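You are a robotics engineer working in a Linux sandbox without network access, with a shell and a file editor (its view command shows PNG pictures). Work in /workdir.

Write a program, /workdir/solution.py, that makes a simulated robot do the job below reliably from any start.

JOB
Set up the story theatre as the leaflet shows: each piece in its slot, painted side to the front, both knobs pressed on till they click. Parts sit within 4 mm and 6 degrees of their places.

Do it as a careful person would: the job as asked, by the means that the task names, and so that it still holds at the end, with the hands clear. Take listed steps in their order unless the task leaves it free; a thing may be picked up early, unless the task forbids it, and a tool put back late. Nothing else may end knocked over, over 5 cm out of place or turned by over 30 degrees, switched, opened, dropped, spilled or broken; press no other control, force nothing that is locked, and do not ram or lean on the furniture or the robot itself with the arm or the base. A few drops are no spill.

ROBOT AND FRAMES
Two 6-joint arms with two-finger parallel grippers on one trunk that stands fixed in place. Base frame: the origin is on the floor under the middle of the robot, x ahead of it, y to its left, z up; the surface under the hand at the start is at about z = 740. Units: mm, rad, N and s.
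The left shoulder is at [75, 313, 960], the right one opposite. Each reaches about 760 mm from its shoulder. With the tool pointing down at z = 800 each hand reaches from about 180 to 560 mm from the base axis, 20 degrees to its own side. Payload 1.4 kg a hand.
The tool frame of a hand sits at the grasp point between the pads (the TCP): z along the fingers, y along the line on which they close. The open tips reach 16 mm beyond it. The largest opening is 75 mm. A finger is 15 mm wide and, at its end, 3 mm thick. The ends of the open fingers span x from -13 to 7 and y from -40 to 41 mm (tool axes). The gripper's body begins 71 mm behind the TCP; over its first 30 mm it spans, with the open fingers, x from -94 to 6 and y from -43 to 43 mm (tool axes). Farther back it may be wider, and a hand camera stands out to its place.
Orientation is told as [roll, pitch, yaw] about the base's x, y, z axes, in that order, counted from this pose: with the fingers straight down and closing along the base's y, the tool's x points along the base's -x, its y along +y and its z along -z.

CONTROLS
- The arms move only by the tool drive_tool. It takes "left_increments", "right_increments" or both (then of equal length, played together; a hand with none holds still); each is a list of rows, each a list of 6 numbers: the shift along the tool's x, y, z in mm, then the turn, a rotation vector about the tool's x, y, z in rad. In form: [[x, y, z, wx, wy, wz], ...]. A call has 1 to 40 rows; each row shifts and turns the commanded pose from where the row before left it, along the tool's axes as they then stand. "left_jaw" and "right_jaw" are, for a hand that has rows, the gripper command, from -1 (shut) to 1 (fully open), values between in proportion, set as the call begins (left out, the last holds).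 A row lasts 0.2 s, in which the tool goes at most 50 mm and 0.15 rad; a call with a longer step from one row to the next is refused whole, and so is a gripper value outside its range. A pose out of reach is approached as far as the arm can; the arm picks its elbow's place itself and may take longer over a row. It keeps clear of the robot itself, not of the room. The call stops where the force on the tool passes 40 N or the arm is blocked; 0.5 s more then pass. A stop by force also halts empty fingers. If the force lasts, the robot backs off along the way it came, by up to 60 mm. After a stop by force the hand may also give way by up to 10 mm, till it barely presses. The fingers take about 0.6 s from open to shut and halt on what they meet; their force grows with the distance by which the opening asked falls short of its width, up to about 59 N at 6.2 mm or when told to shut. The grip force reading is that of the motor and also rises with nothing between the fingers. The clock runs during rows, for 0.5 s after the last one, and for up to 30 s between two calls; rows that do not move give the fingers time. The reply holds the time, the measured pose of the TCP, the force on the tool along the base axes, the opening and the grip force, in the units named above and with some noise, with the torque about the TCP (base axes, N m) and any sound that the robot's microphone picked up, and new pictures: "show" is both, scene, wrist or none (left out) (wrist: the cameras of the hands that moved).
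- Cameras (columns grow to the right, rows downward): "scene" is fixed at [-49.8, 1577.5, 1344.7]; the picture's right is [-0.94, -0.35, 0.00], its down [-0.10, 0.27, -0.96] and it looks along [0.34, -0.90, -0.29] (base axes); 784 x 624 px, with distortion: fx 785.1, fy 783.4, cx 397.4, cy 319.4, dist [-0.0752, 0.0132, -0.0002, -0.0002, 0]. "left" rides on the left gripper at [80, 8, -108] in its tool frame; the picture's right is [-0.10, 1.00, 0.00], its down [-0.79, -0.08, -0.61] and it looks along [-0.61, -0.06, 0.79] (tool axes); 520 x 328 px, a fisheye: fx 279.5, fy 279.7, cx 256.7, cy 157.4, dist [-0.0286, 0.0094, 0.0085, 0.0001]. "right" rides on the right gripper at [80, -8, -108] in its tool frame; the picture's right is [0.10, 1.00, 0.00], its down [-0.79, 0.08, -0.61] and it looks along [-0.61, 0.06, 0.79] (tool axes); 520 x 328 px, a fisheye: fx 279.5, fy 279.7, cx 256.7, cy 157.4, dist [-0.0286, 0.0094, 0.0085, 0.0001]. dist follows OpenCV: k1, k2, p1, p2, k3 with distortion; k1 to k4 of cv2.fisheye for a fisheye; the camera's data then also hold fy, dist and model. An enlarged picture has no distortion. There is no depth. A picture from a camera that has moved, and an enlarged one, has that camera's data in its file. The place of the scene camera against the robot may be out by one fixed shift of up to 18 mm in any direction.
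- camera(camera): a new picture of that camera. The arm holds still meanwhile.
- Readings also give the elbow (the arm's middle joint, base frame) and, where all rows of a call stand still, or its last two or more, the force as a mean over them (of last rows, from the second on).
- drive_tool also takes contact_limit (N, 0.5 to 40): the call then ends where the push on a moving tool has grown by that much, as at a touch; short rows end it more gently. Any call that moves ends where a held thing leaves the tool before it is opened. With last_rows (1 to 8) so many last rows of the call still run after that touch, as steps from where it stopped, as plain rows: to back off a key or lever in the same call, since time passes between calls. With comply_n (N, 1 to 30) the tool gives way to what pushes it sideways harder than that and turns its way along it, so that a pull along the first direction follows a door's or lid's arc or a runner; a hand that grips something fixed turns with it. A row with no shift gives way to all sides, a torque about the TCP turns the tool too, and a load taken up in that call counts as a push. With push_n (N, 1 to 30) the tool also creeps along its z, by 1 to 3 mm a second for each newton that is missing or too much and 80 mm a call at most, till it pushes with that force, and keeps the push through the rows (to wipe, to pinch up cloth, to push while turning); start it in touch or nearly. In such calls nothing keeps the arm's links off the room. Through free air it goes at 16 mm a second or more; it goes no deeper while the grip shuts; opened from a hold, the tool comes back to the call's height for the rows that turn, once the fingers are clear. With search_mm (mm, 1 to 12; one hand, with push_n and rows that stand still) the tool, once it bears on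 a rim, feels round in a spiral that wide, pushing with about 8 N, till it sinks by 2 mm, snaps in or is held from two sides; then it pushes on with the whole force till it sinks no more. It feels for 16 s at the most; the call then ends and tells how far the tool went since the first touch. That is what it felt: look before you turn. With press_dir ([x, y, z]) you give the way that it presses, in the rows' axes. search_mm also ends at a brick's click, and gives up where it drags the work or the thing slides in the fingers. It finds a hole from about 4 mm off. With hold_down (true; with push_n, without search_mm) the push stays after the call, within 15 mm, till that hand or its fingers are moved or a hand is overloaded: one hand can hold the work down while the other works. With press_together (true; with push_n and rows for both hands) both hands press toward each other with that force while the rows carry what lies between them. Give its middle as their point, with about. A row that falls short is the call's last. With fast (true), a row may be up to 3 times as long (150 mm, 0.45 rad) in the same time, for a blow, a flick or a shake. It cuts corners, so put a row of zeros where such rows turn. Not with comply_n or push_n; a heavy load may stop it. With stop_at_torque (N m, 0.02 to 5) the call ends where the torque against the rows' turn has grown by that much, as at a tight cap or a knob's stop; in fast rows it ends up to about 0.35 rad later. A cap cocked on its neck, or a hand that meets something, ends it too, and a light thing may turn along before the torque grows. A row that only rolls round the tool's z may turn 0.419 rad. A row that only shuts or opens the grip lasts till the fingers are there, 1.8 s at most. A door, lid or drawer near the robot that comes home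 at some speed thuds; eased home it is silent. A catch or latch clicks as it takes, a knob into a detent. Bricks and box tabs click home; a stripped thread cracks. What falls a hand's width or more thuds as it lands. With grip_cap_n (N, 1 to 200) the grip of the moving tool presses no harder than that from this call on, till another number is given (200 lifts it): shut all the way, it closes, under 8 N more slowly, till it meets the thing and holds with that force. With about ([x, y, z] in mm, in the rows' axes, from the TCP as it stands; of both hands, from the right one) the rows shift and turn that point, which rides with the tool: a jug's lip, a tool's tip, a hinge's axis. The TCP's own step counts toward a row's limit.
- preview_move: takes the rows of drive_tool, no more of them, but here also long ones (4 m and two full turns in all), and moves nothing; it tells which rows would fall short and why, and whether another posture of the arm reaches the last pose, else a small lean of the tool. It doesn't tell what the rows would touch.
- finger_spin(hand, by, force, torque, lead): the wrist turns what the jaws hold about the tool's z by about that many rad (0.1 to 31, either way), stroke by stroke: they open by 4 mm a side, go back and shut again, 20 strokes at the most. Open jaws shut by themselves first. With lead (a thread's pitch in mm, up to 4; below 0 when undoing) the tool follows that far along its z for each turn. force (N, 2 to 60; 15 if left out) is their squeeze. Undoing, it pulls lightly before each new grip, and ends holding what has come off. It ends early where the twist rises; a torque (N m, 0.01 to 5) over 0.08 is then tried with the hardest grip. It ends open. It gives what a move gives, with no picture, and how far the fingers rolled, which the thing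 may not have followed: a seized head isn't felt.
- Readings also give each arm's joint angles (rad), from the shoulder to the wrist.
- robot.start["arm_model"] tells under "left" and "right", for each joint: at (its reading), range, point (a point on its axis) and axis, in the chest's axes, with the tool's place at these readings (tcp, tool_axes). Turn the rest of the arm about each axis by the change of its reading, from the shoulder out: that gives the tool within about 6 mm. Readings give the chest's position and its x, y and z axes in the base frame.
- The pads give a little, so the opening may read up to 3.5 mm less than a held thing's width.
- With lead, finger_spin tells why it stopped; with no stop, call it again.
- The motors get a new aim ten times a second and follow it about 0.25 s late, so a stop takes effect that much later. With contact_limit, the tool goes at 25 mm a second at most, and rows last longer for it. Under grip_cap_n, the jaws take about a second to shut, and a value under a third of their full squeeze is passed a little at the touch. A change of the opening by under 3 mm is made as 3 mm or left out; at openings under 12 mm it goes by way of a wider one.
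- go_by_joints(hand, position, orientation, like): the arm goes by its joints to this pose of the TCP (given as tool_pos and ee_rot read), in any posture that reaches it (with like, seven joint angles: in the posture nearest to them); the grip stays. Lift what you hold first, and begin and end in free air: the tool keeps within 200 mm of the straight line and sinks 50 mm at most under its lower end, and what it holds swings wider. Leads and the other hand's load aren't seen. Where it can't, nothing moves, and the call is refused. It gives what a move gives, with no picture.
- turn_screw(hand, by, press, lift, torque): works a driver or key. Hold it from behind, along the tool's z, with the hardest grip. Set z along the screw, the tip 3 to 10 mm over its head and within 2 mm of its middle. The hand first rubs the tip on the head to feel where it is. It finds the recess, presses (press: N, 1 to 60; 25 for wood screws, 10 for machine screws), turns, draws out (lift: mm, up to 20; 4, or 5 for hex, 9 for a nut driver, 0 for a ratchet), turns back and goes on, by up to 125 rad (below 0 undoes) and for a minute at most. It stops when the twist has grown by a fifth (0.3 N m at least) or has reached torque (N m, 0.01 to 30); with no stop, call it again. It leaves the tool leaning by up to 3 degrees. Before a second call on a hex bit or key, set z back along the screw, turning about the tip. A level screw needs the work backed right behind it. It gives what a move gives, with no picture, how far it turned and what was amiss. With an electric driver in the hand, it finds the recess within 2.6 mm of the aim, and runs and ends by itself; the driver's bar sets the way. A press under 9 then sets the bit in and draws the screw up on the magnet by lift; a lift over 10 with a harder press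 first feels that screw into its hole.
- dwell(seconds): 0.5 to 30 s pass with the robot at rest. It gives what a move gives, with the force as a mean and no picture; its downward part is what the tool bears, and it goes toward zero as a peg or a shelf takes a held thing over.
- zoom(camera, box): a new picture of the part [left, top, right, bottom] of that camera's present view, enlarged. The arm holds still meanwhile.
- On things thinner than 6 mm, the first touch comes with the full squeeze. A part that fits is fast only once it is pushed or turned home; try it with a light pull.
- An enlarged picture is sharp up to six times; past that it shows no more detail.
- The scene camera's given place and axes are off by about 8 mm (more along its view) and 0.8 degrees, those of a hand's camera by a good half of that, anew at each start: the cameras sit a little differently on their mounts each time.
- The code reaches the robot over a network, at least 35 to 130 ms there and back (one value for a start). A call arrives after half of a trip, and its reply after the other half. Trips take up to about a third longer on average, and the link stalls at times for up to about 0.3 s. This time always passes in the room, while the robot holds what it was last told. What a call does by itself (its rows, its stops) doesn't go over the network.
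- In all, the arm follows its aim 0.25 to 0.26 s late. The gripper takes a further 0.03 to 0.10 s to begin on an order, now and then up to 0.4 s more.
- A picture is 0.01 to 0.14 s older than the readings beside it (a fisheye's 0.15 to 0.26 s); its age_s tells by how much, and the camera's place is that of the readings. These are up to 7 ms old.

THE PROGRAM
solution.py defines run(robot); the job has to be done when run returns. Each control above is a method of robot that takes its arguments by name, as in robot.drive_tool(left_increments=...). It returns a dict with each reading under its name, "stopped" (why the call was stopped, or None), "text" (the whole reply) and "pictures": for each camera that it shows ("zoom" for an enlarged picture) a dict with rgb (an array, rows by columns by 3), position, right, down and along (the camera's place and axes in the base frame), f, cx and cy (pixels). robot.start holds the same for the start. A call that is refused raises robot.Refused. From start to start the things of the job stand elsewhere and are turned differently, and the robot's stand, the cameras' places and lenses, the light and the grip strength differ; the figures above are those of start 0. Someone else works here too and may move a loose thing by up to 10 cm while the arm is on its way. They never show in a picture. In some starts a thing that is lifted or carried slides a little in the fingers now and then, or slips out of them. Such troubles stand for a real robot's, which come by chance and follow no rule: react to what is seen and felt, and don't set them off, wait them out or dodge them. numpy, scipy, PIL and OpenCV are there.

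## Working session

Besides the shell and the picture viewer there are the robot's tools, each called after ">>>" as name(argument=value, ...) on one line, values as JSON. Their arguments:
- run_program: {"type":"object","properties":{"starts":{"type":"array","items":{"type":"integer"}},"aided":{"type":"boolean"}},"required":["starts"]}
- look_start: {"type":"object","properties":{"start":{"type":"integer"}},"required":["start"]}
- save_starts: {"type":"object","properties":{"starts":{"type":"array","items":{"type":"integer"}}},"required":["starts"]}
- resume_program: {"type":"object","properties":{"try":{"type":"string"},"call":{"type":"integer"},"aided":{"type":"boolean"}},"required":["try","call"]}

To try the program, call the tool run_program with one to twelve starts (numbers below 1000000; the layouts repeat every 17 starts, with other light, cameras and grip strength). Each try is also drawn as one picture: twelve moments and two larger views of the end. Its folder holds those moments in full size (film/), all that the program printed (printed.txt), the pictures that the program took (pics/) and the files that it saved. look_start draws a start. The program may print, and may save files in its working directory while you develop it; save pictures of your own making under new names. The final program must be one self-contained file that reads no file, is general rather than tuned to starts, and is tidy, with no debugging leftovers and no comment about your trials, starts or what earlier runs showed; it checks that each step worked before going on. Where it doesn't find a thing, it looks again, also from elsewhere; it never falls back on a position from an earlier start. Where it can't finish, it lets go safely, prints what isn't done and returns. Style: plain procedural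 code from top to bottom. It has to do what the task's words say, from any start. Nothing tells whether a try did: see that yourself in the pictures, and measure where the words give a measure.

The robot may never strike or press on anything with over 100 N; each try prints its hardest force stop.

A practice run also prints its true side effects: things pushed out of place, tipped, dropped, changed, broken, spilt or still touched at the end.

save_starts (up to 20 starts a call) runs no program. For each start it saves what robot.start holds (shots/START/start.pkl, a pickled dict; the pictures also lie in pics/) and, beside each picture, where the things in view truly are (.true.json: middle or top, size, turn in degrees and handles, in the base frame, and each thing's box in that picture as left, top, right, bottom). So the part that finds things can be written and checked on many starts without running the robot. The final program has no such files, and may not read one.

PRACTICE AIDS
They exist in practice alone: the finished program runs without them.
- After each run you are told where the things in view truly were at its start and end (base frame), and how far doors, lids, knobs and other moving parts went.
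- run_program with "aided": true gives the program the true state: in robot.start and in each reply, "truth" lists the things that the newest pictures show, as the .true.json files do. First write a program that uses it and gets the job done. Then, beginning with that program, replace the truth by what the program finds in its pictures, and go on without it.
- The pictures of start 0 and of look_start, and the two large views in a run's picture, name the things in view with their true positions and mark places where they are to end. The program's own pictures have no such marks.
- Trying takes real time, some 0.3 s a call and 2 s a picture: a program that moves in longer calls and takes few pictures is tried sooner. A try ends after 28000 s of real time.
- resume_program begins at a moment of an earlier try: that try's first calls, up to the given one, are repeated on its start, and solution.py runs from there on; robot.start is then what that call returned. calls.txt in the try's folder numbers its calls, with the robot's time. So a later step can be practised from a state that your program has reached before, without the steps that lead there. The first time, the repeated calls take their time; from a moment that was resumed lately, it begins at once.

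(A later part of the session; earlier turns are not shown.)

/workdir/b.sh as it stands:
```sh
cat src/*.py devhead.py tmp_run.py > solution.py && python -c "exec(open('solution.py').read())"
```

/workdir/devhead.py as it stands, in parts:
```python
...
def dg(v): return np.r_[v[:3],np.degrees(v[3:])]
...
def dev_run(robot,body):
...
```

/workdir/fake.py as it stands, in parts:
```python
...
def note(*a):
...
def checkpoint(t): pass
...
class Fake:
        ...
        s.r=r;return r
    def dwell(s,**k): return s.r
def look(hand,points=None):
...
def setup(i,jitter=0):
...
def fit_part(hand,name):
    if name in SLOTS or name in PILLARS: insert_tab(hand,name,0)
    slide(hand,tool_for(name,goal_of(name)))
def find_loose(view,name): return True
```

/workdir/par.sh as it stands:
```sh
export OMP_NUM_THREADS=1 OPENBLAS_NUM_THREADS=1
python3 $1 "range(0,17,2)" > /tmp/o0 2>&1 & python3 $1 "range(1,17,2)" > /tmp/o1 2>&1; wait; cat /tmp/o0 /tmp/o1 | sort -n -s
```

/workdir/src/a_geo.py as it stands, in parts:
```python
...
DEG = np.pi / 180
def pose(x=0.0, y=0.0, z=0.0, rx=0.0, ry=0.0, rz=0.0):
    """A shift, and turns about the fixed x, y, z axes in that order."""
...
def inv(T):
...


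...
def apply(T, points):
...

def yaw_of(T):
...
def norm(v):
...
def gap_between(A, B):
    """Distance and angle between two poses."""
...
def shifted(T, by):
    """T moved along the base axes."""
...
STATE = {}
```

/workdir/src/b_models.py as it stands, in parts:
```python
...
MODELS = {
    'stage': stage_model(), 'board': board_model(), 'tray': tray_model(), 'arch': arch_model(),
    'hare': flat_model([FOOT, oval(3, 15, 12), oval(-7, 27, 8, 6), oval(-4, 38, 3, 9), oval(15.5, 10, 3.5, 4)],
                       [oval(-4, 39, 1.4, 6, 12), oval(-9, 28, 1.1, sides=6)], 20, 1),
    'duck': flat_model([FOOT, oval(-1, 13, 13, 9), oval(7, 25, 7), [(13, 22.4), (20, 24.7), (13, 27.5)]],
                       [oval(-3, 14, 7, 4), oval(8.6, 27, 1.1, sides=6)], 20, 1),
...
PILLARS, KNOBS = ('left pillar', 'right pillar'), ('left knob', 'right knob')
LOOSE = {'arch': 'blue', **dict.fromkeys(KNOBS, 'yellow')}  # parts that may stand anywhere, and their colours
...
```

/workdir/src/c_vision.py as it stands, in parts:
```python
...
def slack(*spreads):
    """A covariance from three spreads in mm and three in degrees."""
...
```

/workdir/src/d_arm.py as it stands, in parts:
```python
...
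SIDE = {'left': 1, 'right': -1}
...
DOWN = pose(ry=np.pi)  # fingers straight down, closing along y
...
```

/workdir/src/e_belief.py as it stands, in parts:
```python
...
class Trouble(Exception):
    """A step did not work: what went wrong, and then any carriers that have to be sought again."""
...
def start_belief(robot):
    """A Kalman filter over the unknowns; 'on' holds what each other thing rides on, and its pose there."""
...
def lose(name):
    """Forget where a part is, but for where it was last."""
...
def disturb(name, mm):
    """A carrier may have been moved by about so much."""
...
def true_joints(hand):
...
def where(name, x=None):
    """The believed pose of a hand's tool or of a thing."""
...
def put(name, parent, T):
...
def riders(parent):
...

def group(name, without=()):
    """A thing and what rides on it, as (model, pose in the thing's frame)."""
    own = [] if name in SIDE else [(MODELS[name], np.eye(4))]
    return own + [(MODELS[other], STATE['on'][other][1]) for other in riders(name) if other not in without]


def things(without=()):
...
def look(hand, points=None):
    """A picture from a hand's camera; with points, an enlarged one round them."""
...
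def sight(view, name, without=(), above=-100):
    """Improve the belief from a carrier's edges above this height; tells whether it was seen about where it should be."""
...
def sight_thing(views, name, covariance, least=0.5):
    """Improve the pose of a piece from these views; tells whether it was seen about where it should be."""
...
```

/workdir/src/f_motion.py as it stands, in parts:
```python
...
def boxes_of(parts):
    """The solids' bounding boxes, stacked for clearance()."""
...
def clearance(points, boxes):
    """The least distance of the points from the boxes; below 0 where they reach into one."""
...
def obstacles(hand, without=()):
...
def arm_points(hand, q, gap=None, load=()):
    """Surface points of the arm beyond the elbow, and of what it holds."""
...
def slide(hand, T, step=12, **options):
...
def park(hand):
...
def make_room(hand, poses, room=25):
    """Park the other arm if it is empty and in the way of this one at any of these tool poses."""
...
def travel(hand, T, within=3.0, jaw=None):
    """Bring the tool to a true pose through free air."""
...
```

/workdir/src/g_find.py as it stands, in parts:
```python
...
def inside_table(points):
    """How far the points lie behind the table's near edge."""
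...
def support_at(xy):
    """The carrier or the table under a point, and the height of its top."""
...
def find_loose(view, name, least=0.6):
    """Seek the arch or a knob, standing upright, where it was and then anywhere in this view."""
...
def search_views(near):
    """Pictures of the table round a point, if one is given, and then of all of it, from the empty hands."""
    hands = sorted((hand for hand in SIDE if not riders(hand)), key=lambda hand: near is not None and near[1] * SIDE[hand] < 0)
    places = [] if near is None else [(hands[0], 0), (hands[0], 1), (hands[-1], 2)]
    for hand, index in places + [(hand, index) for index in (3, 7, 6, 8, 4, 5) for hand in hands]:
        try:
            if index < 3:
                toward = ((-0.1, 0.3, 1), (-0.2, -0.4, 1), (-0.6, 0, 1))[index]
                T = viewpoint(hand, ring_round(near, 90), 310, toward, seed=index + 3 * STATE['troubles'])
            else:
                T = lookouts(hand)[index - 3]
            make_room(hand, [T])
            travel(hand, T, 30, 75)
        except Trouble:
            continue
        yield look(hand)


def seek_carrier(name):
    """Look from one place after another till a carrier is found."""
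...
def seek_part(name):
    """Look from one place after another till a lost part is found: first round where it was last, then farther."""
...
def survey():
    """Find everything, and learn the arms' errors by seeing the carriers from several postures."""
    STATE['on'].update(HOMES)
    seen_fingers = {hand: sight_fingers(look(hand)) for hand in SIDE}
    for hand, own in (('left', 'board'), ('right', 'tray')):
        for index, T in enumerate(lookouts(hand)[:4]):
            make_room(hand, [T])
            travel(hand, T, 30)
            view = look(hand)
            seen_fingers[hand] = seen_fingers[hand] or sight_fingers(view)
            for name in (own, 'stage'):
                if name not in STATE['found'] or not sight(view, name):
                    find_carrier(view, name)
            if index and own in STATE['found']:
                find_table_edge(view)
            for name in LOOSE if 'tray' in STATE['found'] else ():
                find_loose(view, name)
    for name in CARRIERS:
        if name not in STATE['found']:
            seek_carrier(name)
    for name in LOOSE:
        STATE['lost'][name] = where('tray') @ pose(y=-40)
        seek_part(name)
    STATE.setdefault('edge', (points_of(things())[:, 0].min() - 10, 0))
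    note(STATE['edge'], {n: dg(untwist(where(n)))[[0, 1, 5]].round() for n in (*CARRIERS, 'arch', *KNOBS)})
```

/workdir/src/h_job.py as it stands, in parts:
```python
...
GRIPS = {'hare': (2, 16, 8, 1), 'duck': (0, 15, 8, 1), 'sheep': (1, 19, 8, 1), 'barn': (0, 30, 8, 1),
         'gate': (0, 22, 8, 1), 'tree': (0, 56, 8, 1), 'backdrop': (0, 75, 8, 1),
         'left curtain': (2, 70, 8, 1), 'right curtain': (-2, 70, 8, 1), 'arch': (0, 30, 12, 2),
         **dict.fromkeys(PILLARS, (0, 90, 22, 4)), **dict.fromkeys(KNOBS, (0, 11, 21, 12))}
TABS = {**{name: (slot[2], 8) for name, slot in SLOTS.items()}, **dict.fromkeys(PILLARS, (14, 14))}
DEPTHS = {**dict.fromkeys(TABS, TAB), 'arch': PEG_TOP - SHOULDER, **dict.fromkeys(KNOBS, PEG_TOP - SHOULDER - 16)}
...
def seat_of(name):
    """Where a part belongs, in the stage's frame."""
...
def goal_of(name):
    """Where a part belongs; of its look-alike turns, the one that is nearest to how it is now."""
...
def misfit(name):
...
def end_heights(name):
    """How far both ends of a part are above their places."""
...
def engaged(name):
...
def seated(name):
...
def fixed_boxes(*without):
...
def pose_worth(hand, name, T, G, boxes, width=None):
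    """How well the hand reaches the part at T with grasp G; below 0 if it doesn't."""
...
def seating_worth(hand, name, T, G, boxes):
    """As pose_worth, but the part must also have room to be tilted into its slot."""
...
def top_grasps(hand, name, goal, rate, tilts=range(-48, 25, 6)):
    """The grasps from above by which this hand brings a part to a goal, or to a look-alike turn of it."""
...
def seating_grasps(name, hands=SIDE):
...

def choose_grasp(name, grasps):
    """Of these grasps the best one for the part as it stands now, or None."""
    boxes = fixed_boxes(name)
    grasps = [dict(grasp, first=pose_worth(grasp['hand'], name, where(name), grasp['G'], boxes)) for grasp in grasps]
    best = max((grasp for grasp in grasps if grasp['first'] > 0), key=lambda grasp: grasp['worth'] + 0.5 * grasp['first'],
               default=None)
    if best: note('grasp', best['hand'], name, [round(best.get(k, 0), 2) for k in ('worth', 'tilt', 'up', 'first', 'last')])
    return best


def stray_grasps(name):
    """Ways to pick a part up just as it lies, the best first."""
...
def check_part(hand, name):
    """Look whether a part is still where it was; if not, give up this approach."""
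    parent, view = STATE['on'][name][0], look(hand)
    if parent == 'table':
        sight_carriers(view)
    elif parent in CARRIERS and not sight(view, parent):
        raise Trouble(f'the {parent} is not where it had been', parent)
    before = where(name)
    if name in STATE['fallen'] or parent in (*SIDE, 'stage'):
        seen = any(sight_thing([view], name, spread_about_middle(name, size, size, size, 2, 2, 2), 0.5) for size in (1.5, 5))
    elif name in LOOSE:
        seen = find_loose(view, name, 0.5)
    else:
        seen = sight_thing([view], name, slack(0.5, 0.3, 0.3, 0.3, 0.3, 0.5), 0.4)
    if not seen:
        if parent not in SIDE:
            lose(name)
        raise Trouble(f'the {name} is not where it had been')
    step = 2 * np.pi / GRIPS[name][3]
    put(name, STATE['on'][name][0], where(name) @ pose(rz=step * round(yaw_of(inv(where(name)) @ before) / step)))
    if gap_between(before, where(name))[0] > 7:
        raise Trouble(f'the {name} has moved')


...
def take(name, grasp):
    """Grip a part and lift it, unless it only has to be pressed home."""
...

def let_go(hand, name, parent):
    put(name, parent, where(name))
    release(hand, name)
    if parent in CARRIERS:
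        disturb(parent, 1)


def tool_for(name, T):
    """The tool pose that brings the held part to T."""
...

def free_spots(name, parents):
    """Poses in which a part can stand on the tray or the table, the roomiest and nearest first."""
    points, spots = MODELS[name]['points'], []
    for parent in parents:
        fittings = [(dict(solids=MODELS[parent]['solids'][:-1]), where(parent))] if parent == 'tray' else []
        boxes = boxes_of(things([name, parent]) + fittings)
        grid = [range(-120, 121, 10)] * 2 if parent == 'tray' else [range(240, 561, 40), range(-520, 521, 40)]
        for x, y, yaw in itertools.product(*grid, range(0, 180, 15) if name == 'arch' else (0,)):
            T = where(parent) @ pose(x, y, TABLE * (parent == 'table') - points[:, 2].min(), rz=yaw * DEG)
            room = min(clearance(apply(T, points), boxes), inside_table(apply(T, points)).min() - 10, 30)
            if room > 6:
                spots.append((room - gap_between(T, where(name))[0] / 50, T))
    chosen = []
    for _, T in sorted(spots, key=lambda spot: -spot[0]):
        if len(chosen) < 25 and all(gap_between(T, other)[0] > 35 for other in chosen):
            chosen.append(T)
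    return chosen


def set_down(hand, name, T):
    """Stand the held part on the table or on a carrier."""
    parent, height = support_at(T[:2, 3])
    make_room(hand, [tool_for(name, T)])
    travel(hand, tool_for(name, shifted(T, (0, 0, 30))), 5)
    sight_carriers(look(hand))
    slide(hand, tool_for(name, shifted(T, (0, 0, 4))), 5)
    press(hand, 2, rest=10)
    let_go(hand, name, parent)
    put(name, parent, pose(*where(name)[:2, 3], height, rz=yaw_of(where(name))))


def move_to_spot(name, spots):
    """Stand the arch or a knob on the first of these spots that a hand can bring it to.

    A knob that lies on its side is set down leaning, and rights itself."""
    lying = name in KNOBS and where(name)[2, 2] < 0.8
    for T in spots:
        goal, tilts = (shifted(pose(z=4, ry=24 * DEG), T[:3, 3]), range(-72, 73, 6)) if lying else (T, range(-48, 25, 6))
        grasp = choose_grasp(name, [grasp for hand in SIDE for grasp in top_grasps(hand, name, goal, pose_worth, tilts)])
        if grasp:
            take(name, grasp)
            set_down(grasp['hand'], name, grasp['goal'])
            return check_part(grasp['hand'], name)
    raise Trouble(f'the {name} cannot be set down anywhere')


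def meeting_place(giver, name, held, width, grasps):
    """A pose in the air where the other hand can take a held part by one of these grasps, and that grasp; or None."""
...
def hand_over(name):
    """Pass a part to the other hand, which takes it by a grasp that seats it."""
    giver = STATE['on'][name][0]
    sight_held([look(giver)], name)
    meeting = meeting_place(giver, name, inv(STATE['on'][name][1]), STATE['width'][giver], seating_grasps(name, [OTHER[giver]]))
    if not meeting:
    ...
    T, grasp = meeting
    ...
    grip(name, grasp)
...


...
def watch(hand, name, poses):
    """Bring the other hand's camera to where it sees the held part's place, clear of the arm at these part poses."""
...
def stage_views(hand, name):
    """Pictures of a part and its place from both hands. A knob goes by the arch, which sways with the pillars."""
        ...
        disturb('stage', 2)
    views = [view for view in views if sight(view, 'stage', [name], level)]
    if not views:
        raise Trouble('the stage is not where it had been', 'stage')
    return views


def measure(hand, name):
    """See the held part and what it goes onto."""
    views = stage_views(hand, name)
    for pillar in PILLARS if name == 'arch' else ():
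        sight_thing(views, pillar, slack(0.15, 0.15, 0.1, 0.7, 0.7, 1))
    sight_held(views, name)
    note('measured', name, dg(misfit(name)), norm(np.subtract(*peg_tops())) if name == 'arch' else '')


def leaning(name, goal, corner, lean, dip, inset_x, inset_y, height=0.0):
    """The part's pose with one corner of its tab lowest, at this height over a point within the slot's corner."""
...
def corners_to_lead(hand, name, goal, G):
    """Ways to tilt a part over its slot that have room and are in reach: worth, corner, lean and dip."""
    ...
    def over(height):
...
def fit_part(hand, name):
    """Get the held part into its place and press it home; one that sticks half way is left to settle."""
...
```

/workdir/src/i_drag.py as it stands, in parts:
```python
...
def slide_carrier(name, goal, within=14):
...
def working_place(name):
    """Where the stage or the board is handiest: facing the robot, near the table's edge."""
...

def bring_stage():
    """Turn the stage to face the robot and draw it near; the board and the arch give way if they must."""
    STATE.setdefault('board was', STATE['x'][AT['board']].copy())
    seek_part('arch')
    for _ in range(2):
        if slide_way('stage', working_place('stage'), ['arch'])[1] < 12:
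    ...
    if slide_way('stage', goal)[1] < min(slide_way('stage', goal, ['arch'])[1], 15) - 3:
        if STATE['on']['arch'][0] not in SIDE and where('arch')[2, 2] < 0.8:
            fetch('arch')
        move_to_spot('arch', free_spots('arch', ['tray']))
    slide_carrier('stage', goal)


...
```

View /workdir/start0/pics/000_scene.png

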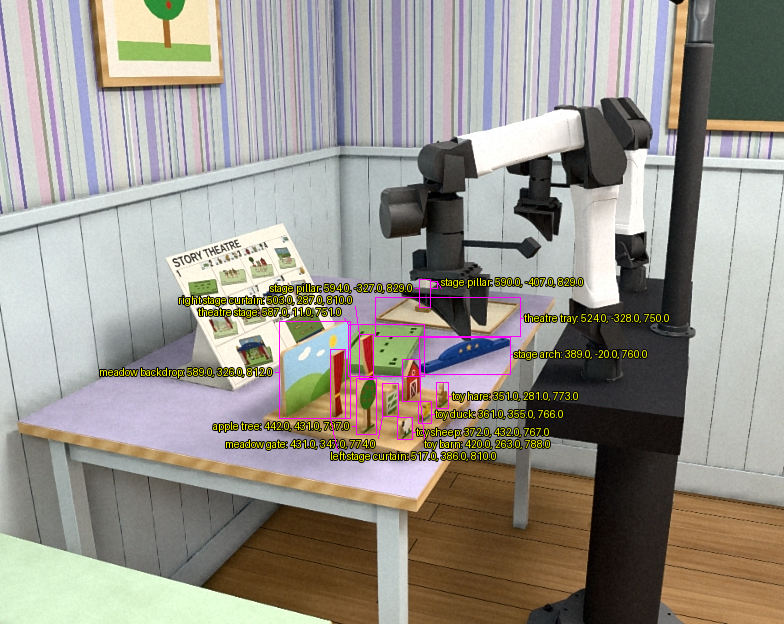

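```bash
cd /workdir && cat > src/j_steps.py <<'EOF'


# ---------------------------------------------------------------- the steps

LEAFLET = (('hare', 'duck', 'sheep'), ('barn', 'gate', 'tree'), ('backdrop',), ('left curtain', 'right curtain'),
           PILLARS, ('arch',), KNOBS)


def fetch(name):
    """Take a part: by a grasp that also seats it, or else so that the other hand can take it over."""
    grasps = seating_grasps(name)
    grasp = choose_grasp(name, where(name), grasps)
    if STATE['on'][name][0] == 'board' and name not in STATE['fallen'] and not (grasp and grasp['first'] > 0.22):
        slide_carrier('board', working_place('board'))
        grasp = choose_grasp(name, where(name), grasps)
    if name in KNOBS and not grasp:
        move_to_spot(name, (T for T in free_spots(name, ['tray', 'table']) if choose_grasp(name, T, grasps)))
        grasp = choose_grasp(name, where(name), grasps)
    grasp = grasp or next((stray for stray in stray_grasps(name)[:15]
                           if meeting_place(stray['hand'], name, stray['G'], stray['width'], grasps)), None)
    if not grasp:
        raise Trouble(f'the {name} is out of reach')
    take(name, grasp)


def handiest_goal(name):
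    """Of the held part's look-alike turns in its place, the one that the hand reaches best; None if it reaches none."""
    hand, G, turns, boxes = holder(name), inv(STATE['on'][name][1]), GRIPS[name][3], fixed_boxes(name)
    if STATE['width'][hand] != GRIPS[name][2] or G[2, 2] > -0.5:
        return None
    goals = [where('stage') @ seat_of(name) @ pose(rz=2 * np.pi * i / turns) for i in range(turns)]
    options = [(seating_worth(hand, name, T, G, boxes) - 0.01 * gap_between(T, where(name))[1], T) for T in goals]
    worth, goal = max(options, key=lambda option: option[0])
    return goal if worth > -0.5 else None


def carry(name):
    """Bring the held part over its place, with the other hand's camera on it."""
    goal = goal_of(name) if engaged(name) else handiest_goal(name)
    if goal is None:
        hand_over(name)
        goal = handiest_goal(name)
    if goal is None:
        raise Trouble(f'the {name} cannot be brought to its place')
    hand, above = holder(name), shifted(goal, (0, 0, DEPTHS[name] + 18))
    if not engaged(name):
        make_room(hand, [tool_for(name, goal), tool_for(name, above)])
        travel(hand, tool_for(name, above), 6)
    tilts = corners_to_lead(hand, name, goal, inv(STATE['on'][name][1]))[:2] if name in TABS else []
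    watch(hand, name, [goal, above] + [leaning(name, goal, corner, lean, dip * share, -8, -8)
                                       for _, corner, lean, dip in tilts for share in (0, 1)])
    measure(hand, name)


def check_seat(hand, name):
    """See that a part which has been let go sits in its place."""
    views = stage_views(hand, name)
    if not sight_thing(views, name, slack(1.5, 1.5, 2, 1, 1, 1), 0.45):
        lose(name)
        raise Trouble(f'the {name} is not seen in its place', *([] if views else ['stage']))
    note('placed', name, dg(misfit(name)), end_heights(name))
    if not seated(name):
        raise Trouble(f'the {name} does not sit in its place')


def install(name):
    """Take a part, carry it to the stage, fit it and let go."""
    seek_part(name)
    if holder(name) or not seated(name):
        if not holder(name):
            fetch(name)
        checkpoint('taken ' + name)
        carry(name)
        checkpoint('above ' + name)
        hand = holder(name)
        fit_part(hand, name)
        let_go(hand, name, 'stage')
        if name not in STATE['clicked']:
            check_seat(hand, name)
    put(name, 'stage', goal_of(name))
    STATE['fallen'].discard(name)
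    checkpoint('done ' + name)


def recover(lost):
    """After trouble: lift a held part off the rim of its place, and seek the carriers that were lost from sight."""
    for hand in SIDE:
        for name in riders(hand):
            off = misfit(name)
            if not engaged(name) and norm(off[:2]) < 30 and off[2] < DEPTHS[name] + 12:
                slide(hand, shifted(where(hand), (0, 0, DEPTHS[name] + 18 - off[2])), 4)
    for name in lost:
        disturb(name, 5)
        seek_carrier(name)


def attempt(step, *arguments):
    """Do a step, and try it again after trouble; gives the last trouble if it never works."""
    lost = ()
    for STATE['troubles'] in range(7):
        try:
            recover(lost)
            step(*arguments)
            return None
        except Trouble as trouble:
            problem, *lost = trouble.args
        except STATE['robot'].Refused as refusal:
            problem = str(refusal)
        note('TROUBLE', problem)
    return problem


def set_up_theatre(left):
    """Follow the leaflet, striking each part off the list as it is done; gives the trouble that ended the work, if any."""
    problem = attempt(survey) or attempt(bring_stage)
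    for parts in LEAFLET:
        if problem:
            break
        if parts == PILLARS:
            attempt(put_board_back)
        problems = {}
        for name in parts * 2:
            if name in left:
                attempt(keep_stage_in_place)
                problems[name] = attempt(install, name)
                if problems[name]:
                    attempt(empty_hands)
                else:
                    left.remove(name)
        problem = ', '.join(filter(None, problems.values()))
    return problem


def main(robot):
    start_belief(robot)
    left = [name for parts in LEAFLET for name in parts]
    problem = set_up_theatre(left)
    attempt(empty_hands)
    for hand in SIDE:
        attempt(park, hand)
    print(f'Not in place: {", ".join(left)} ({problem}).' if left else 'The theatre is set up.')
EOF
cat > tmp_run.py <<'EOF'


def run(robot):
    dev_run(robot, main)
EOF
python - <<'EOF'
import re
def sub(f,a,b,n=1):
    s=open(f).read(); assert s.count(a)>=1,(f,a); assert n==0 or s.count(a)==n,(f,a,s.count(a)); open(f,'w').write(s.replace(a,b))
h='src/h_job.py'
sub(h,'''def choose_grasp(name, grasps):
    """Of these grasps the best one for the part as it stands now, or None."""
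    boxes = fixed_boxes(name)
    grasps = [dict(grasp, first=pose_worth(grasp['hand'], name, where(name), grasp['G'], boxes)) for grasp in grasps]''','''def choose_grasp(name, T, grasps):
    """Of these grasps the best one for the part at T, or None."""
    boxes = fixed_boxes(name)
    grasps = [dict(grasp, first=pose_worth(grasp['hand'], name, T, grasp['G'], boxes)) for grasp in grasps]''')
sub(h,'''def free_spots(name, parents):
    """Poses in which a part can stand on the tray or the table, the roomiest and nearest first."""
    points, spots = MODELS[name]['points'], []''','''def free_spots(name, parents, tilt=np.eye(4)):
    """Poses in which a part, tilted so, has room on the tray or the table; the roomiest and nearest first."""
    points, spots = apply(tilt, MODELS[name]['points']), []''')
sub(h,'''range(0, 180, 15) if name == 'arch' else (0,)):''','''(0,) if name in KNOBS else range(-90, 90, 15)):''')
sub(h,'''                spots.append((room - gap_between(T, where(name))[0] / 50, T))''','''                spots.append((room - gap_between(T, where(name))[0] / 50, T @ tilt))''')
sub(h,'''    """Stand the held part on the table or on a carrier."""
    parent, height = support_at(T[:2, 3])
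''','''    """Lower the held part onto the table or a carrier, and let go."""
''')
sub(h,'''    let_go(hand, name, parent)
    put(name, parent, pose(*where(name)[:2, 3], height, rz=yaw_of(where(name))))
''','''    let_go(hand, name, support_at(T[:2, 3])[0])
    lose(name)
    if name in LOOSE:
        find_loose(look(hand), name)
''')
sub(h,'''        grasp = choose_grasp(name, [grasp for hand in SIDE for grasp in top_grasps(hand, name, goal, pose_worth, tilts)])
        if grasp:
            take(name, grasp)
            set_down(grasp['hand'], name, grasp['goal'])
            return check_part(grasp['hand'], name)
    raise Trouble(f'the {name} cannot be set down anywhere')
''','''        grasps = [grasp for hand in SIDE for grasp in top_grasps(hand, name, goal, pose_worth, tilts)]
        grasp = choose_grasp(name, where(name), grasps)
        if grasp:
            take(name, grasp)
            set_down(grasp['hand'], name, grasp['goal'])
            return seek_part(name)
    raise Trouble(f'the {name} cannot be set down anywhere')


def put_away(hand, name):
    """Lay a held part down where it has room: upright if it can be, else with the fingers down."""
    local, boxes = STATE['on'][name][1], fixed_boxes(name)
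    for parent, tilt in itertools.product(('tray', 'table'), (np.eye(4), DOWN @ local)):
        for T in free_spots(name, [parent], tilt):
            if pose_worth(hand, name, shifted(T, (0, 0, 3)), inv(local), boxes, STATE['width'][hand]) > 0:
                return set_down(hand, name, T)
    raise Trouble(f'the {name} cannot be set down anywhere')


def empty_hands():
    for hand in SIDE:
        for name in riders(hand):
            if engaged(name):
                let_go(hand, name, 'stage')
            else:
                put_away(hand, name)
''')
sub(h,'''    giver = STATE['on'][name][0]
    sight_held''','''    giver = holder(name)
    sight_held''')
sub(h,'''    views = [view for view in views if sight(view, 'stage', [name], level)]
    if not views:
        raise Trouble('the stage is not where it had been', 'stage')
    return views
''','''    return [view for view in views if sight(view, 'stage', [name], level)]
''')
sub(h,'''    views = stage_views(hand, name)
    for pillar''','''    views = stage_views(hand, name)
    if not views:
        raise Trouble('the stage is not where it had been', 'stage')
    for pillar''')
sub(h,'''        if parent not in SIDE:
            lose(name)''','''        if not holder(name):
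            lose(name)''')
sub('src/e_belief.py','''def group(name''','''def holder(name):
    """The hand that holds a part, if any."""
    return next((hand for hand in SIDE if name in riders(hand)), None)


def group(name''')
sub('src/g_find.py',"travel(hand, T, 30, 75)","travel(hand, T, 30)")
i='src/i_drag.py'
sub(i,'''    seek_part('arch')
    for _ in range(2):''','''    empty_hands()
    seek_part('arch')
    for _ in range(2):''')
sub(i,'''        if STATE['on']['arch'][0] not in SIDE and where('arch')[2, 2] < 0.8:
            fetch('arch')
        move_to_spot('arch', free_spots('arch', ['tray']))
''','''        clear_arch_away()
''')
sub(i,'''def bring_stage():''','''def clear_arch_away():
    """Move the arch to the tray."""
    if where('arch')[2, 2] > 0.9:
        return move_to_spot('arch', free_spots('arch', ['tray']))
    for grasp in stray_grasps('arch')[:1]:
        take('arch', grasp)
        empty_hands()
        seek_part('arch')


def bring_stage():''')
EOF
sh b.sh && grep -n "slipped\|TROUBLE\|lifted\|grasp" runs/020_start43/log.txt | tail -8 | cut -c1-200
```

```text
57:[31] grasp right arch [1.68, -12, 0.0, 0.45, 0.45]
66:[40] at grasp [ 0.74  0.92  0.9  -0.01  0.26  0.2 ]
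68:[42] lifted [ 0.86  0.53 -4.84] 11.4 None
70:[43] TROUBLE ('the right arm was stopped on its way', 'board', 'stage', 'tray')
71:[43] TROUBLE the arch has slipped out
81:<run_path>.Trouble: the arch has slipped out
```

```bash
cd /workdir && cat > ed.py <<'EOF'
def sub(f,a,b,n=1):
    f=f if '/' in f or f.endswith('.py') else __import__('glob').glob(f'src/{f}_*.py')[0]
    s=open(f).read(); assert s.count(a)>=1,(f,a); assert n==0 or s.count(a)==n,(f,a,s.count(a)); open(f,'w').write(s.replace(a,b))
EOF
python - <<'EOF'
from ed import sub
sub('h','''    lose(name)
    if name in LOOSE:
        find_loose(look(hand), name)
''','''    if name not in LOOSE or not find_loose(look(hand), name):
        lose(name)
''')
sub('fake.py','''def find_loose(view,name): return True''','''def find_loose(view,name,least=0):
    T=where(name);p,z=support_at(T[:2,3]);put(name,p,pose(*T[:2,3],z,rz=yaw_of(T)));return True''')
sub('fake.py','''    slide(hand,tool_for(name,goal_of(name)))
''','''    slide(hand,tool_for(name,goal_of(name)))
    if name in KNOBS: STATE['clicked'].add(name)
''')
sub('fake.py','''    def dwell''','''    def dwell''')
EOF
cat > t2.py <<'EOF'
exec(open('fake.py').read())
OUT=[]
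def note(*a):
    if a[0]=='pinch': OUT.append(f'P({a[1][0]},{a[3]:.0f},{a[5]}/{a[6]})')
    if a[0]=='way': OUT.append(f'{a[1]}{a[3]:.0f}')
    if a[0]=='grasp': OUT.append(f'{"".join(x[:2] for x in a[2].split())}:{a[1][0]}{a[3][1]}/{a[3][4]*100:.0f}')
    if a[0]=='meeting': OUT.append('MEET')
    if a[0]=='TROUBLE': OUT.append('XXX '+a[1])
    if a[0]=='SHORT': OUT.append('SHORT'+str((round(a[2],2),a[3],a[4])))
def survey(): pass
for i in eval(sys.argv[1]):
    rb=setup(i);t=time.time();OUT.clear()
    left=[name for parts in LEAFLET for name in parts]
    OUT.append(str(set_up_theatre(left)))
    print(i,' '.join(OUT),'|',rb.calls,rb.pics,round(rb.t),round(time.time()-t),flush=True)
EOF
sh b.sh && time sh par.sh t2.py
```

```text
0 ar:r-12/45 stage25 P(l,58,24/24) ha:l-12/44 du:l-6/44 sh:l12/44 ba:l-12/39 ga:l-18/44 tr:l-6/40 board25 P(l,62,13/13) tr:l-6/40 ba:l-24/24 lecu:l-12/44 ricu:l-12/44 board18 P(l,62,13/13) lepi:r-24/39 ripi:r-24/39 ar:r-12/45 lekn:r-24/40 rikn:r-12/39  | 311 129 631 19
1 stage22 P(l,30,27/27) ha:r-12/44 du:l-12/44 sh:l-12/44 ba:r-12/43 ga:l-18/43 tr:l-18/44 ba:l-42/44 lecu:l-12/44 ricu:l-24/44 lepi:r-12/39 ripi:r-12/39 ar:r-12/42 lekn:r-12/39 rikn:r-12/39  | 287 117 606 18
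2 ar:r-30/42 stage22 P(l,58,22/22) ha:l-12/44 du:l-12/44 sh:l-12/44 ba:l-12/44 ga:l-18/44 tr:l-12/44 board22 P(l,62,14/14) ba:l-24/37 lecu:l-6/44 ricu:l-12/44 board11 P(l,62,13/13) lepi:r-30/39 ripi:r-18/39 ar:r-12/42 lekn:r-24/41 rikn:r-12/39  | 309 129 611 17
3 stage22 P(r,30,26/26) ha:l-6/44 board22 P(l,8,9/9) du:l-12/44 sh:l0/44 ba:l-12/44 ga:l-18/44 tr:l-6/43 ba:l-24/37 lecu:l-12/44 ricu:l-12/44 board22 P(l,62,9/9) lepi:r-30/41 ripi:r-12/39 ar:r-12/42 lekn:r-24/41 rikn:r-12/39  | 300 125 611 19
4 ar:r-12/45 stage17 P(r,30,28/28) ha:l-12/44 du:l-12/44 sh:l-12/44 ba:l-24/39 ga:l-24/44 tr:l-12/40 board22 P(l,62,17/17) ba:l-30/25 lecu:l-12/44 ricu:l-24/44 board4 P(l,62,16/16) lepi:r-24/39 ripi:r-24/39 ar:r-12/45 lekn:r-12/38 rikn:r-12/39  | 309 129 616 17
5 stage38 P(r,30,41/41) ha:l-12/44 du:l-12/44 sh:l6/44 ba:l-18/44 ga:l-18/44 tr:l-12/44 ba:l0/12 board29 P(l,62,8/8) ba:l-24/35 lecu:l-12/44 ricu:l-12/44 board29 P(l,62,8/8) lepi:r-18/37 ripi:r-18/39 ar:r-12/42 lekn:r-18/38 rikn:r-12/39  | 302 125 604 18
6 stage21 P(l,30,36/36) ha:l-12/44 du:l-12/44 sh:l-6/44 ba:l-12/39 ga:l-18/44 tr:l-12/44 board22 P(l,62,12/12) ba:l-24/31 lecu:l-12/44 ricu:l-12/44 board22 P(l,62,12/12) lepi:r-18/39 ripi:r-12/39 ar:r-12/42 lekn:r-18/38 rikn:r-12/39  | 299 125 597 16
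7 stage14 P(r,30,35/35) ha:l-12/44 du:l-12/44 sh:l-6/44 ba:l-12/44 ga:l-18/44 tr:l-6/43 ba:l-12/25 board22 P(l,62,8/8) ba:l-24/38 lecu:l-6/44 ricu:l-12/44 board22 P(l,62,8/8) lepi:r-30/39 ripi:r-12/39 ar:r-12/42 lekn:r-30/40 rikn:r-12/39  | 296 125 583 16
8 board25 P(l,8,6/6) ar:r-12/42 stage23 P(r,30,34/34) ha:l-12/44 du:l-12/44 sh:l12/44 ba:l-12/39 ga:l-18/44 tr:l-6/40 board25 P(l,62,14/14) ba:l-30/31 lecu:l-12/44 ricu:l-12/44 board3 P(l,62,15/15) lepi:r-24/39 ripi:r-18/39 ar:r-12/42 lekn:r-24/41 rikn:r-12/37  | 318 133 635 17
9 ar:r-12/45 stage22 P(r,52,35/35) ha:l-12/44 du:l-6/44 board22 P(l,8,13/13) du:l-12/44 sh:l12/44 ba:l-12/44 ga:l-18/44 tr:l-6/42 ba:l-18/31 lecu:l-6/44 ricu:l-12/44 board22 P(l,62,13/13) lepi:r-30/39 ripi:r-18/39 ar:r-12/45 lekn:r-30/40 rikn:r-12/39  | 314 129 634 20
10 stage21 P(l,30,37/37) ha:l12/44 board22 P(l,8,11/11) ha:l-12/44 du:l-6/44 sh:l12/44 ba:l-12/44 ga:l-18/44 tr:l-6/44 tr:l-6/44 ba:l-12/28 lecu:l6/44 ricu:l-12/44 board22 P(l,62,11/11) lepi:r-42/39 ripi:r-12/39 ar:r-18/42 lekn:l-24/40 rikn:r-12/39  | 299 125 601 18
11 board25 P(l,8,6/6) board25 P(l,8,6/6) stage19 P(l,30,31/31) ha:l-12/44 du:l-6/44 sh:l12/42 ba:l-12/39 ga:l-18/42 tr:l0/39 board22 P(l,62,16/16) ba:l-18/13 lecu:l0/44 ricu:l-12/44 board-12 P(l,62,19/19) lepi:r-48/22 SHORT(np.float64(-0.06), array([1.05, 1.31, 0.24, 1.  , 0.31, 0.43]), ['insert_tab', 'shift_aim', 'press']) SHORT(-0.07, array([1.06, 1.32, 0.24, 1.  , 0.3 , 0.42]), ['push_to_wall', 'shift_aim', 'press']) ripi:r-24/39 ar:r-30/42 lekn:l-42/39 rikn:r-12/39  | 316 133 668 18
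12 stage19 P(r,30,50/50) ha:l-18/44 du:l-12/44 sh:l-12/44 ba:l-30/39 ga:l-18/38 tr:l-12/40 board22 P(l,62,16/16) ba:l18/16 lecu:l-12/44 ricu:l-24/44 board3 P(l,62,15/15) lepi:r-30/39 ripi:r-36/39 ar:r-12/42 lekn:r-18/36 rikn:r-12/39  | 298 125 612 16
13 stage21 P(l,30,37/37) ha:l-12/44 du:l-12/44 sh:l-12/44 ba:r-24/44 ga:l-18/44 tr:l-12/41 ba:l-30/43 board22 P(l,62,9/9) ba:l-30/43 lecu:l-12/44 ricu:l-18/44 board22 P(l,62,9/9) lepi:r-12/39 ripi:r-12/39 ar:r-12/42 lekn:r-12/38 rikn:r-12/39  | 302 125 628 22
14 stage14 P(l,30,26/26) ha:l-12/44 du:l-6/44 sh:l12/44 ba:l-18/44 ga:l-18/44 tr:l-12/44 board23 P(l,62,11/11) tr:l-12/44 ba:l-24/35 lecu:l-12/44 ricu:l-12/44 board23 P(l,62,11/11) lepi:r-24/39 ripi:r-12/39 ar:r-12/42 lekn:r-18/38 rikn:r-12/39  | 301 125 603 18
15 stage19 P(l,30,55/55) ha:l-12/44 du:l-6/44 sh:l6/44 board26 P(l,8,15/15) sh:l-6/44 ba:l-12/39 ga:l-18/44 tr:l-6/40 ba:l-24/20 lecu:l-12/44 ricu:l-12/44 board26 P(l,62,15/15) lepi:r-24/39 ripi:r-18/39 ar:r-12/42 lekn:r-24/41 rikn:r-12/39  | 300 125 614 18
16 stage14 P(l,30,53/53) ha:l-12/44 du:l-6/44 sh:l12/44 ba:l-12/44 ga:l-18/44 tr:l-6/44 board22 P(l,62,12/12) tr:l-6/44 ba:l-12/27 lecu:l0/44 ricu:l-12/44 board22 P(l,62,12/12) lepi:r-36/39 ripi:r-24/39 ar:r-18/42 lekn:r-30/40 rikn:r-12/39  | 303 125 608 19
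real	2m37.792s
user	5m6.337s
sys	0m0.211s
```

```bash
cd /workdir && cat > t3.py <<'EOF'
exec(open('fake.py').read())
OUT=[]
def note(*a):
    if a[0]=='grasp': OUT.append(f'{a[1][0]}{a[3][1]}/{a[3][4]*100:.0f}')
    if a[0]=='meeting': OUT.append(f'MEET({a[2]},{a[4]*100:.0f})')
    if a[0]=='TROUBLE': OUT.append('XXX '+a[1][-22:])
    if a[0]=='SHORT': OUT.append('SHORT'+str((round(a[2],2),a[4][1:])))
_grip=grip
def grip(name,grasp):
    OUT.append(f"[{grasp['hand'][0]}{grasp['width']}]");return _grip(name,grasp)
def seek_part(name):
    if name not in STATE['on']: raise Trouble('lost')
import copy
for i in eval(sys.argv[1]):
    if i%4>1: continue
    rb=setup(i);rng=np.random.default_rng(i);bring_stage();t=time.time();OUT.clear()
    for name in [n for parts in LEAFLET for n in parts]:
        if name!='backdrop':
            a,b=where(name)[:2,3],(where('stage')@seat_of(name))[:2,3]
            for k in range(500):
                xy=a+(b-a)*rng.uniform(0,1)+rng.normal(0,25+k/5,2);m=MODELS[name]
                T=pose(*xy,rx=rng.choice([-90,90])*DEG,rz=rng.uniform(0,7))@pose(*-(m['low']+m['high'])/2)
                par,z=support_at(xy);T[2,3]+=z-apply(T,m['points'])[:,2].min()+.2
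                if clearance(apply(T,m['points']),boxes_of(things([name])))>0 and inside_table(apply(T,m['points'])).min()>0: break
            put(name,par,T);STATE['fallen'].add(name);OUT.append('\n   '+name+' '+par)
        for h in SIDE: park(h)
        t=time.time()
        try: STATE['troubles']=0;install(name)
        except Trouble as e:
            OUT.append('XXX '+str(e));STATE['on'][name]=('stage',seat_of(name))
        OUT.append(f'{time.time()-t:.0f}s')
    print(i,' '.join(OUT),flush=True)
EOF
export OMP_NUM_THREADS=1 OPENBLAS_NUM_THREADS=1; python3 t3.py "[0,4]" > /tmp/o0 2>&1 & python3 t3.py "[1,9]" > /tmp/o1 2>&1; wait; cat /tmp/o0 /tmp/o1
```

```text
0 
   hare stage [l20] MEET(-12,44) [r8] 2s 
   duck stage [r20] MEET(-12,44) [l8] 3s 
   sheep stage [l20] MEET(-12,44) [r8] 2s 
   barn stage [l56] MEET(-12,43) [r8] 2s 
   gate board XXX the gate is out of reach 0s 
   tree board [l12] MEET(-12,40) [r8] 4s l-24/24 [l8] 2s 
   left curtain board [l18] MEET(-12,44) [r8] 2s 
   right curtain board [l18] MEET(-12,44) [r8] 3s 
   left pillar tray [r22] MEET(-12,39) [l22] 5s 
   right pillar tray [r22] MEET(-24,41) [l22] 2s 
   arch tray [r16] MEET(-12,45) [l12] XXX the left hand has no clear way 4s 
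   left knob stage l-12/38 l-12/38 l-12/38 l-12/39 r-24/40 l-18/41 l-12/38 l-24/40 r-24/40 l-12/39 r-24/40 l-30/39 r-24/40 l-24/41 r-24/40 r-36/39 l-18/41 r-30/39 l-12/39 r-24/40 r-24/40 r-24/40 r-24/41 r-24/41 r-24/41 XXX the left knob cannot be set down anywhere 5s 
   right knob table r-12/39 r-12/39 r-12/39 r-12/38 r-12/39 r-12/39 r-12/39 r-12/39 r-12/39 r-12/39 r-12/39 r-12/39 r-12/39 r-12/39 r-12/39 r-12/39 r-12/39 r-12/39 r-12/39 r-12/39 r-12/39 r-12/39 r-12/39 r-12/38 r-12/39 XXX the right knob cannot be set down anywhere 8s
4 
   hare stage [r20] MEET(-24,44) [l8] 2s 
   duck table [l34] MEET(-12,44) [r8] 2s 
   sheep stage [r34] MEET(-18,44) [l8] 2s 
   barn stage [r56] MEET(-24,39) [l8] 2s 
   gate stage [r30] MEET(-24,44) [l8] 2s 
   tree board [l30] MEET(-12,40) [r8] 2s l-30/25 [l8] 2s 
   left curtain board [l18] MEET(-12,44) [r8] 3s 
   right curtain board [l18] MEET(-12,44) [r8] 3s 
   left pillar stage [l22] MEET(-12,41) [r22] 4s 
   right pillar stage XXX the right pillar is out of reach 0s 
   arch tray [r16] MEET(-24,42) [l12] 2s 
   left knob tray r-12/38 r-12/38 r-12/38 r-12/38 r-12/38 r-12/38 r-12/38 r-12/38 r-12/38 r-12/38 r-12/38 r-12/38 r-12/38 r-12/37 r-12/38 r-12/37 r-18/41 r-12/37 r-12/38 r-12/36 r-24/40 r-12/37 r-12/37 r-18/39 r-12/36 XXX the left knob cannot be set down anywhere 6s 
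   right knob tray r-12/39 r-12/39 r-12/39 r-12/39 r-12/39 r-12/39 r-12/39 r-12/39 r-12/39 r-12/39 r-12/39 r-12/39 r-12/39 r-12/39 r-12/39 r-12/39 r-12/39 r-12/39 r-12/39 r-12/39 r-18/42 r-12/39 r-12/39 r-24/41 r-12/38 XXX the right knob cannot be set down anywhere 7s
1 
   hare stage [l20] MEET(-12,44) [r8] 2s 
   duck board XXX the duck is out of reach 0s 
   sheep board XXX the sheep is out of reach 0s 
   barn stage [r30] MEET(-24,39) [l8] 3s 
   gate board [l44] MEET(-18,43) [r8] 2s 
   tree board [l12] MEET(-12,40) [r8] 3s l-42/44 [l8] 2s 
   left curtain board [l18] MEET(-12,44) [r8] 3s 
   right curtain board [l18] MEET(-12,44) [r8] 4s 
   left pillar stage [r22] MEET(-12,41) XXX the right hand has no clear way 5s 
   right pillar stage XXX the right pillar is out of reach 0s 
   arch tray [r16] MEET(-18,42) [l12] 1s 
   left knob tray r-12/39 r-12/39 r-12/39 r-12/39 r-12/39 r-12/39 r-12/39 r-12/39 r-12/39 r-12/39 r-12/39 r-12/39 r-12/39 r-12/39 r-12/39 r-12/39 r-12/39 r-12/39 r-12/39 r-12/39 r-12/38 r-12/38 r-12/38 r-12/38 r-12/38 XXX the left knob cannot be set down anywhere 10s 
   right knob tray r-12/39 r-12/39 r-12/39 r-12/39 r-12/39 r-12/39 r-12/39 r-12/39 r-12/39 r-12/39 r-12/39 r-12/39 r-12/39 r-12/39 r-12/39 r-12/39 r-12/39 r-12/39 r-12/39 r-12/37 r-12/37 r-18/39 r-12/38 r-24/39 r-12/39 XXX the right knob cannot be set down anywhere 9s
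9 
   hare stage [l20] MEET(-12,44) [r8] 2s 
   duck stage [r20] MEET(-12,44) [l8] 2s 
   sheep board XXX the sheep is out of reach 0s 
   barn stage [l30] MEET(-12,43) [r8] 2s 
   gate board XXX the gate is out of reach 0s 
   tree table [l12] MEET(-18,40) [r8] 3s l-18/31 [l8] 2s 
   left curtain board [l18] MEET(-18,44) XXX the left hand has no clear way 2s 
   right curtain board XXX the right curtain is out of reach 0s 
   left pillar stage [l22] MEET(-30,41) XXX the left hand has no clear way 3s 
   right pillar tray XXX the right pillar is out of reach 0s 
   arch stage [r16] MEET(-12,45) [l12] XXX the left hand has no clear way 4s 
   left knob stage l-12/38 l-6/40 l-12/38 l-12/38 l-12/39 l-24/40 l-12/38 l-18/41 l-24/41 l-12/39 l-24/40 l-30/40 l-12/39 l-30/39 r-30/40 r-30/40 l-24/41 l-24/41 l-18/42 r-30/40 r-30/40 l-30/40 l-12/39 r-30/39 r-30/40 XXX the left knob cannot be set down anywhere 6s 
   right knob table r-12/39 r-12/39 r-12/39 r-12/39 r-12/39 r-12/39 r-12/39 r-12/39 r-12/39 r-12/39 r-12/39 r-12/39 r-12/39 r-12/39 r-12/39 r-12/39 r-12/39 r-12/39 r-12/39 r-12/38 r-12/39 r-18/40 r-12/39 l-12/36 l-24/41 XXX the right knob cannot be set down anywhere 7s
```

```bash
cd /workdir && python - <<'EOF'
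from ed import sub
sub('h','''    boxes = fixed_boxes(name)
    grasps = [dict(grasp, first=''','''    boxes = fixed_boxes(name)
    if name in STATE['fallen']:
        grasps = grasps + [dict(grasp, G=grasp['G'] @ pose(z=-3), worth=grasp['worth'] - 0.1) for grasp in grasps]
    grasps = [dict(grasp, first=''')
sub('t3.py','''.min()+.2''','''.min()+.2+1.8*(name in KNOBS)''')
sub('t3.py','''            OUT.append('XXX '+str(e));''','''            tb=traceback.extract_tb(sys.exc_info()[2]);OUT.append('XXX '+str(e)+str([f.name for f in tb][2:]))
            if 'reach' in str(e): OUT.append(f'{len(stray_grasps(name))} {where(name)[:3,3]} {apply(inv(where(par)),where(name)[:3,3])} {yaw_of(inv(where(par))@where(name))/DEG:.0f}')
            if 'way' in str(e): OUT.append(str([round(clearance(arm_points(h,true_joints(h),load=group(h)),obstacles(h)),1) for h in SIDE])+str([true_joints(h) for h in SIDE]))
            ''')
sub('t3.py',"""    if a[0]=='grasp': OUT""","""    if a[0]=='grasp' and not (OUT and '/' in OUT[-1]): OUT""")
EOF
export OMP_NUM_THREADS=1 OPENBLAS_NUM_THREADS=1; python3 t3.py "[0,4]" > /tmp/o0 2>&1 & python3 t3.py "[1,9]" > /tmp/o1 2>&1; wait; cat /tmp/o0 /tmp/o1 | grep "XXX\|knob"
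```

```text
   gate board XXX the gate is out of reach['fetch'] 0 [422.98 296.72 760.2 ] [ 52.1  -45.33   4.2 ] -138 0s 
   arch tray [r16] MEET(-12,45) [l12] XXX the left hand has no clear way['carry', 'hand_over', 'grip', 'grip', 'travel'] [np.float32(161.8), np.float32(35.6)][array([ 0.38,  0.01,  1.7 ,  1.44,  0.  , -0.38]), array([0.61, 0.11, 1.47, 0.65, 0.67, 0.2 ])] 4s 
   left knob stage l-12/38 XXX the left knob cannot be set down anywhere['fetch', 'move_to_spot'] 7s 
   right knob tray r-12/39 XXX the right knob cannot be set down anywhere['fetch', 'move_to_spot'] 11s
   right pillar stage XXX the right pillar is out of reach['fetch'] 0 [ 321.08 -102.09  773.2 ] [ 38.46 -40.11  11.2 ] 111 1s 
   left knob tray r-12/38 [r21] r-12/37 [r21] 2s 
   right knob tray r-12/39 XXX the right knob cannot be set down anywhere['fetch', 'move_to_spot'] 12s
   duck board XXX the duck is out of reach['fetch'] 1 [263.97  88.74 760.2 ] [ 117.38 -100.48    4.2 ] -56 0s 
   sheep board XXX the sheep is out of reach['fetch'] 0 [241.2  289.96 760.2 ] [ -85.11 -102.09    4.2 ] 40 0s 
   left pillar stage [r22] MEET(-12,41) XXX the right hand has no clear way['carry', 'hand_over', 'travel'] [np.float32(161.8), np.float32(0.8)][array([ 0.38,  0.01,  1.7 ,  1.44, -0.  , -0.38]), array([0.06, 0.4 , 2.03, 0.74, 0.26, 1.67])] 5s 
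   right pillar stage XXX the right pillar is out of reach['fetch'] 0 [ 209.99 -248.81  773.2 ] [ 161.77 -120.35   11.2 ] 34 0s 
   left knob tray r-12/39 XXX the left knob cannot be set down anywhere['fetch', 'move_to_spot'] 13s 
   right knob tray r-12/39 [r21] r-12/39 [r21] 4s
   sheep board XXX the sheep is out of reach['fetch'] 0 [365.79 372.42 760.2 ] [ 70.72 -75.17   4.2 ] 123 0s 
   gate board XXX the gate is out of reach['fetch'] 0 [391.75 381.32 760.2 ] [ 63.2  -48.78   4.2 ] -122 0s 
   left curtain board [l18] MEET(-18,44) XXX the left hand has no clear way['carry', 'hand_over', 'travel'] [np.float32(9.7), np.float32(161.8)][array([ 0.09,  0.77,  1.47,  0.9 ,  0.  , -0.09]), array([-0.38,  0.01,  1.7 ,  1.44,  0.  ,  0.38])] 2s 
   right curtain board XXX the right curtain is out of reach['fetch'] 0 [343.31 259.73 760.2 ] [ 88.5  -36.36   4.2 ] -28 0s 
   left pillar stage [l22] MEET(-30,41) XXX the left hand has no clear way['carry', 'hand_over', 'travel'] [np.float32(-0.7), np.float32(161.8)][array([-0.91,  0.3 ,  2.2 ,  0.64,  0.  , -1.54]), array([-0.38,  0.01,  1.7 ,  1.44,  0.  ,  0.38])] 3s 
   right pillar tray XXX the right pillar is out of reach['fetch'] 0 [ 522.25 -343.86  757.2 ] [111.23  27.42  11.2 ] 93 1s 
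   arch stage [r16] MEET(-12,45) [l12] XXX the left hand has no clear way['carry', 'hand_over', 'grip', 'grip', 'travel'] [np.float32(161.8), np.float32(42.2)][array([ 0.38,  0.01,  1.7 ,  1.44,  0.  , -0.38]), array([0.61, 0.11, 1.47, 0.65, 0.67, 0.2 ])] 4s 
   left knob stage l-12/38 XXX the left knob cannot be set down anywhere['fetch', 'move_to_spot'] 8s 
   right knob table r-12/39 XXX the right knob cannot be set down anywhere['fetch', 'move_to_spot'] 12s
```

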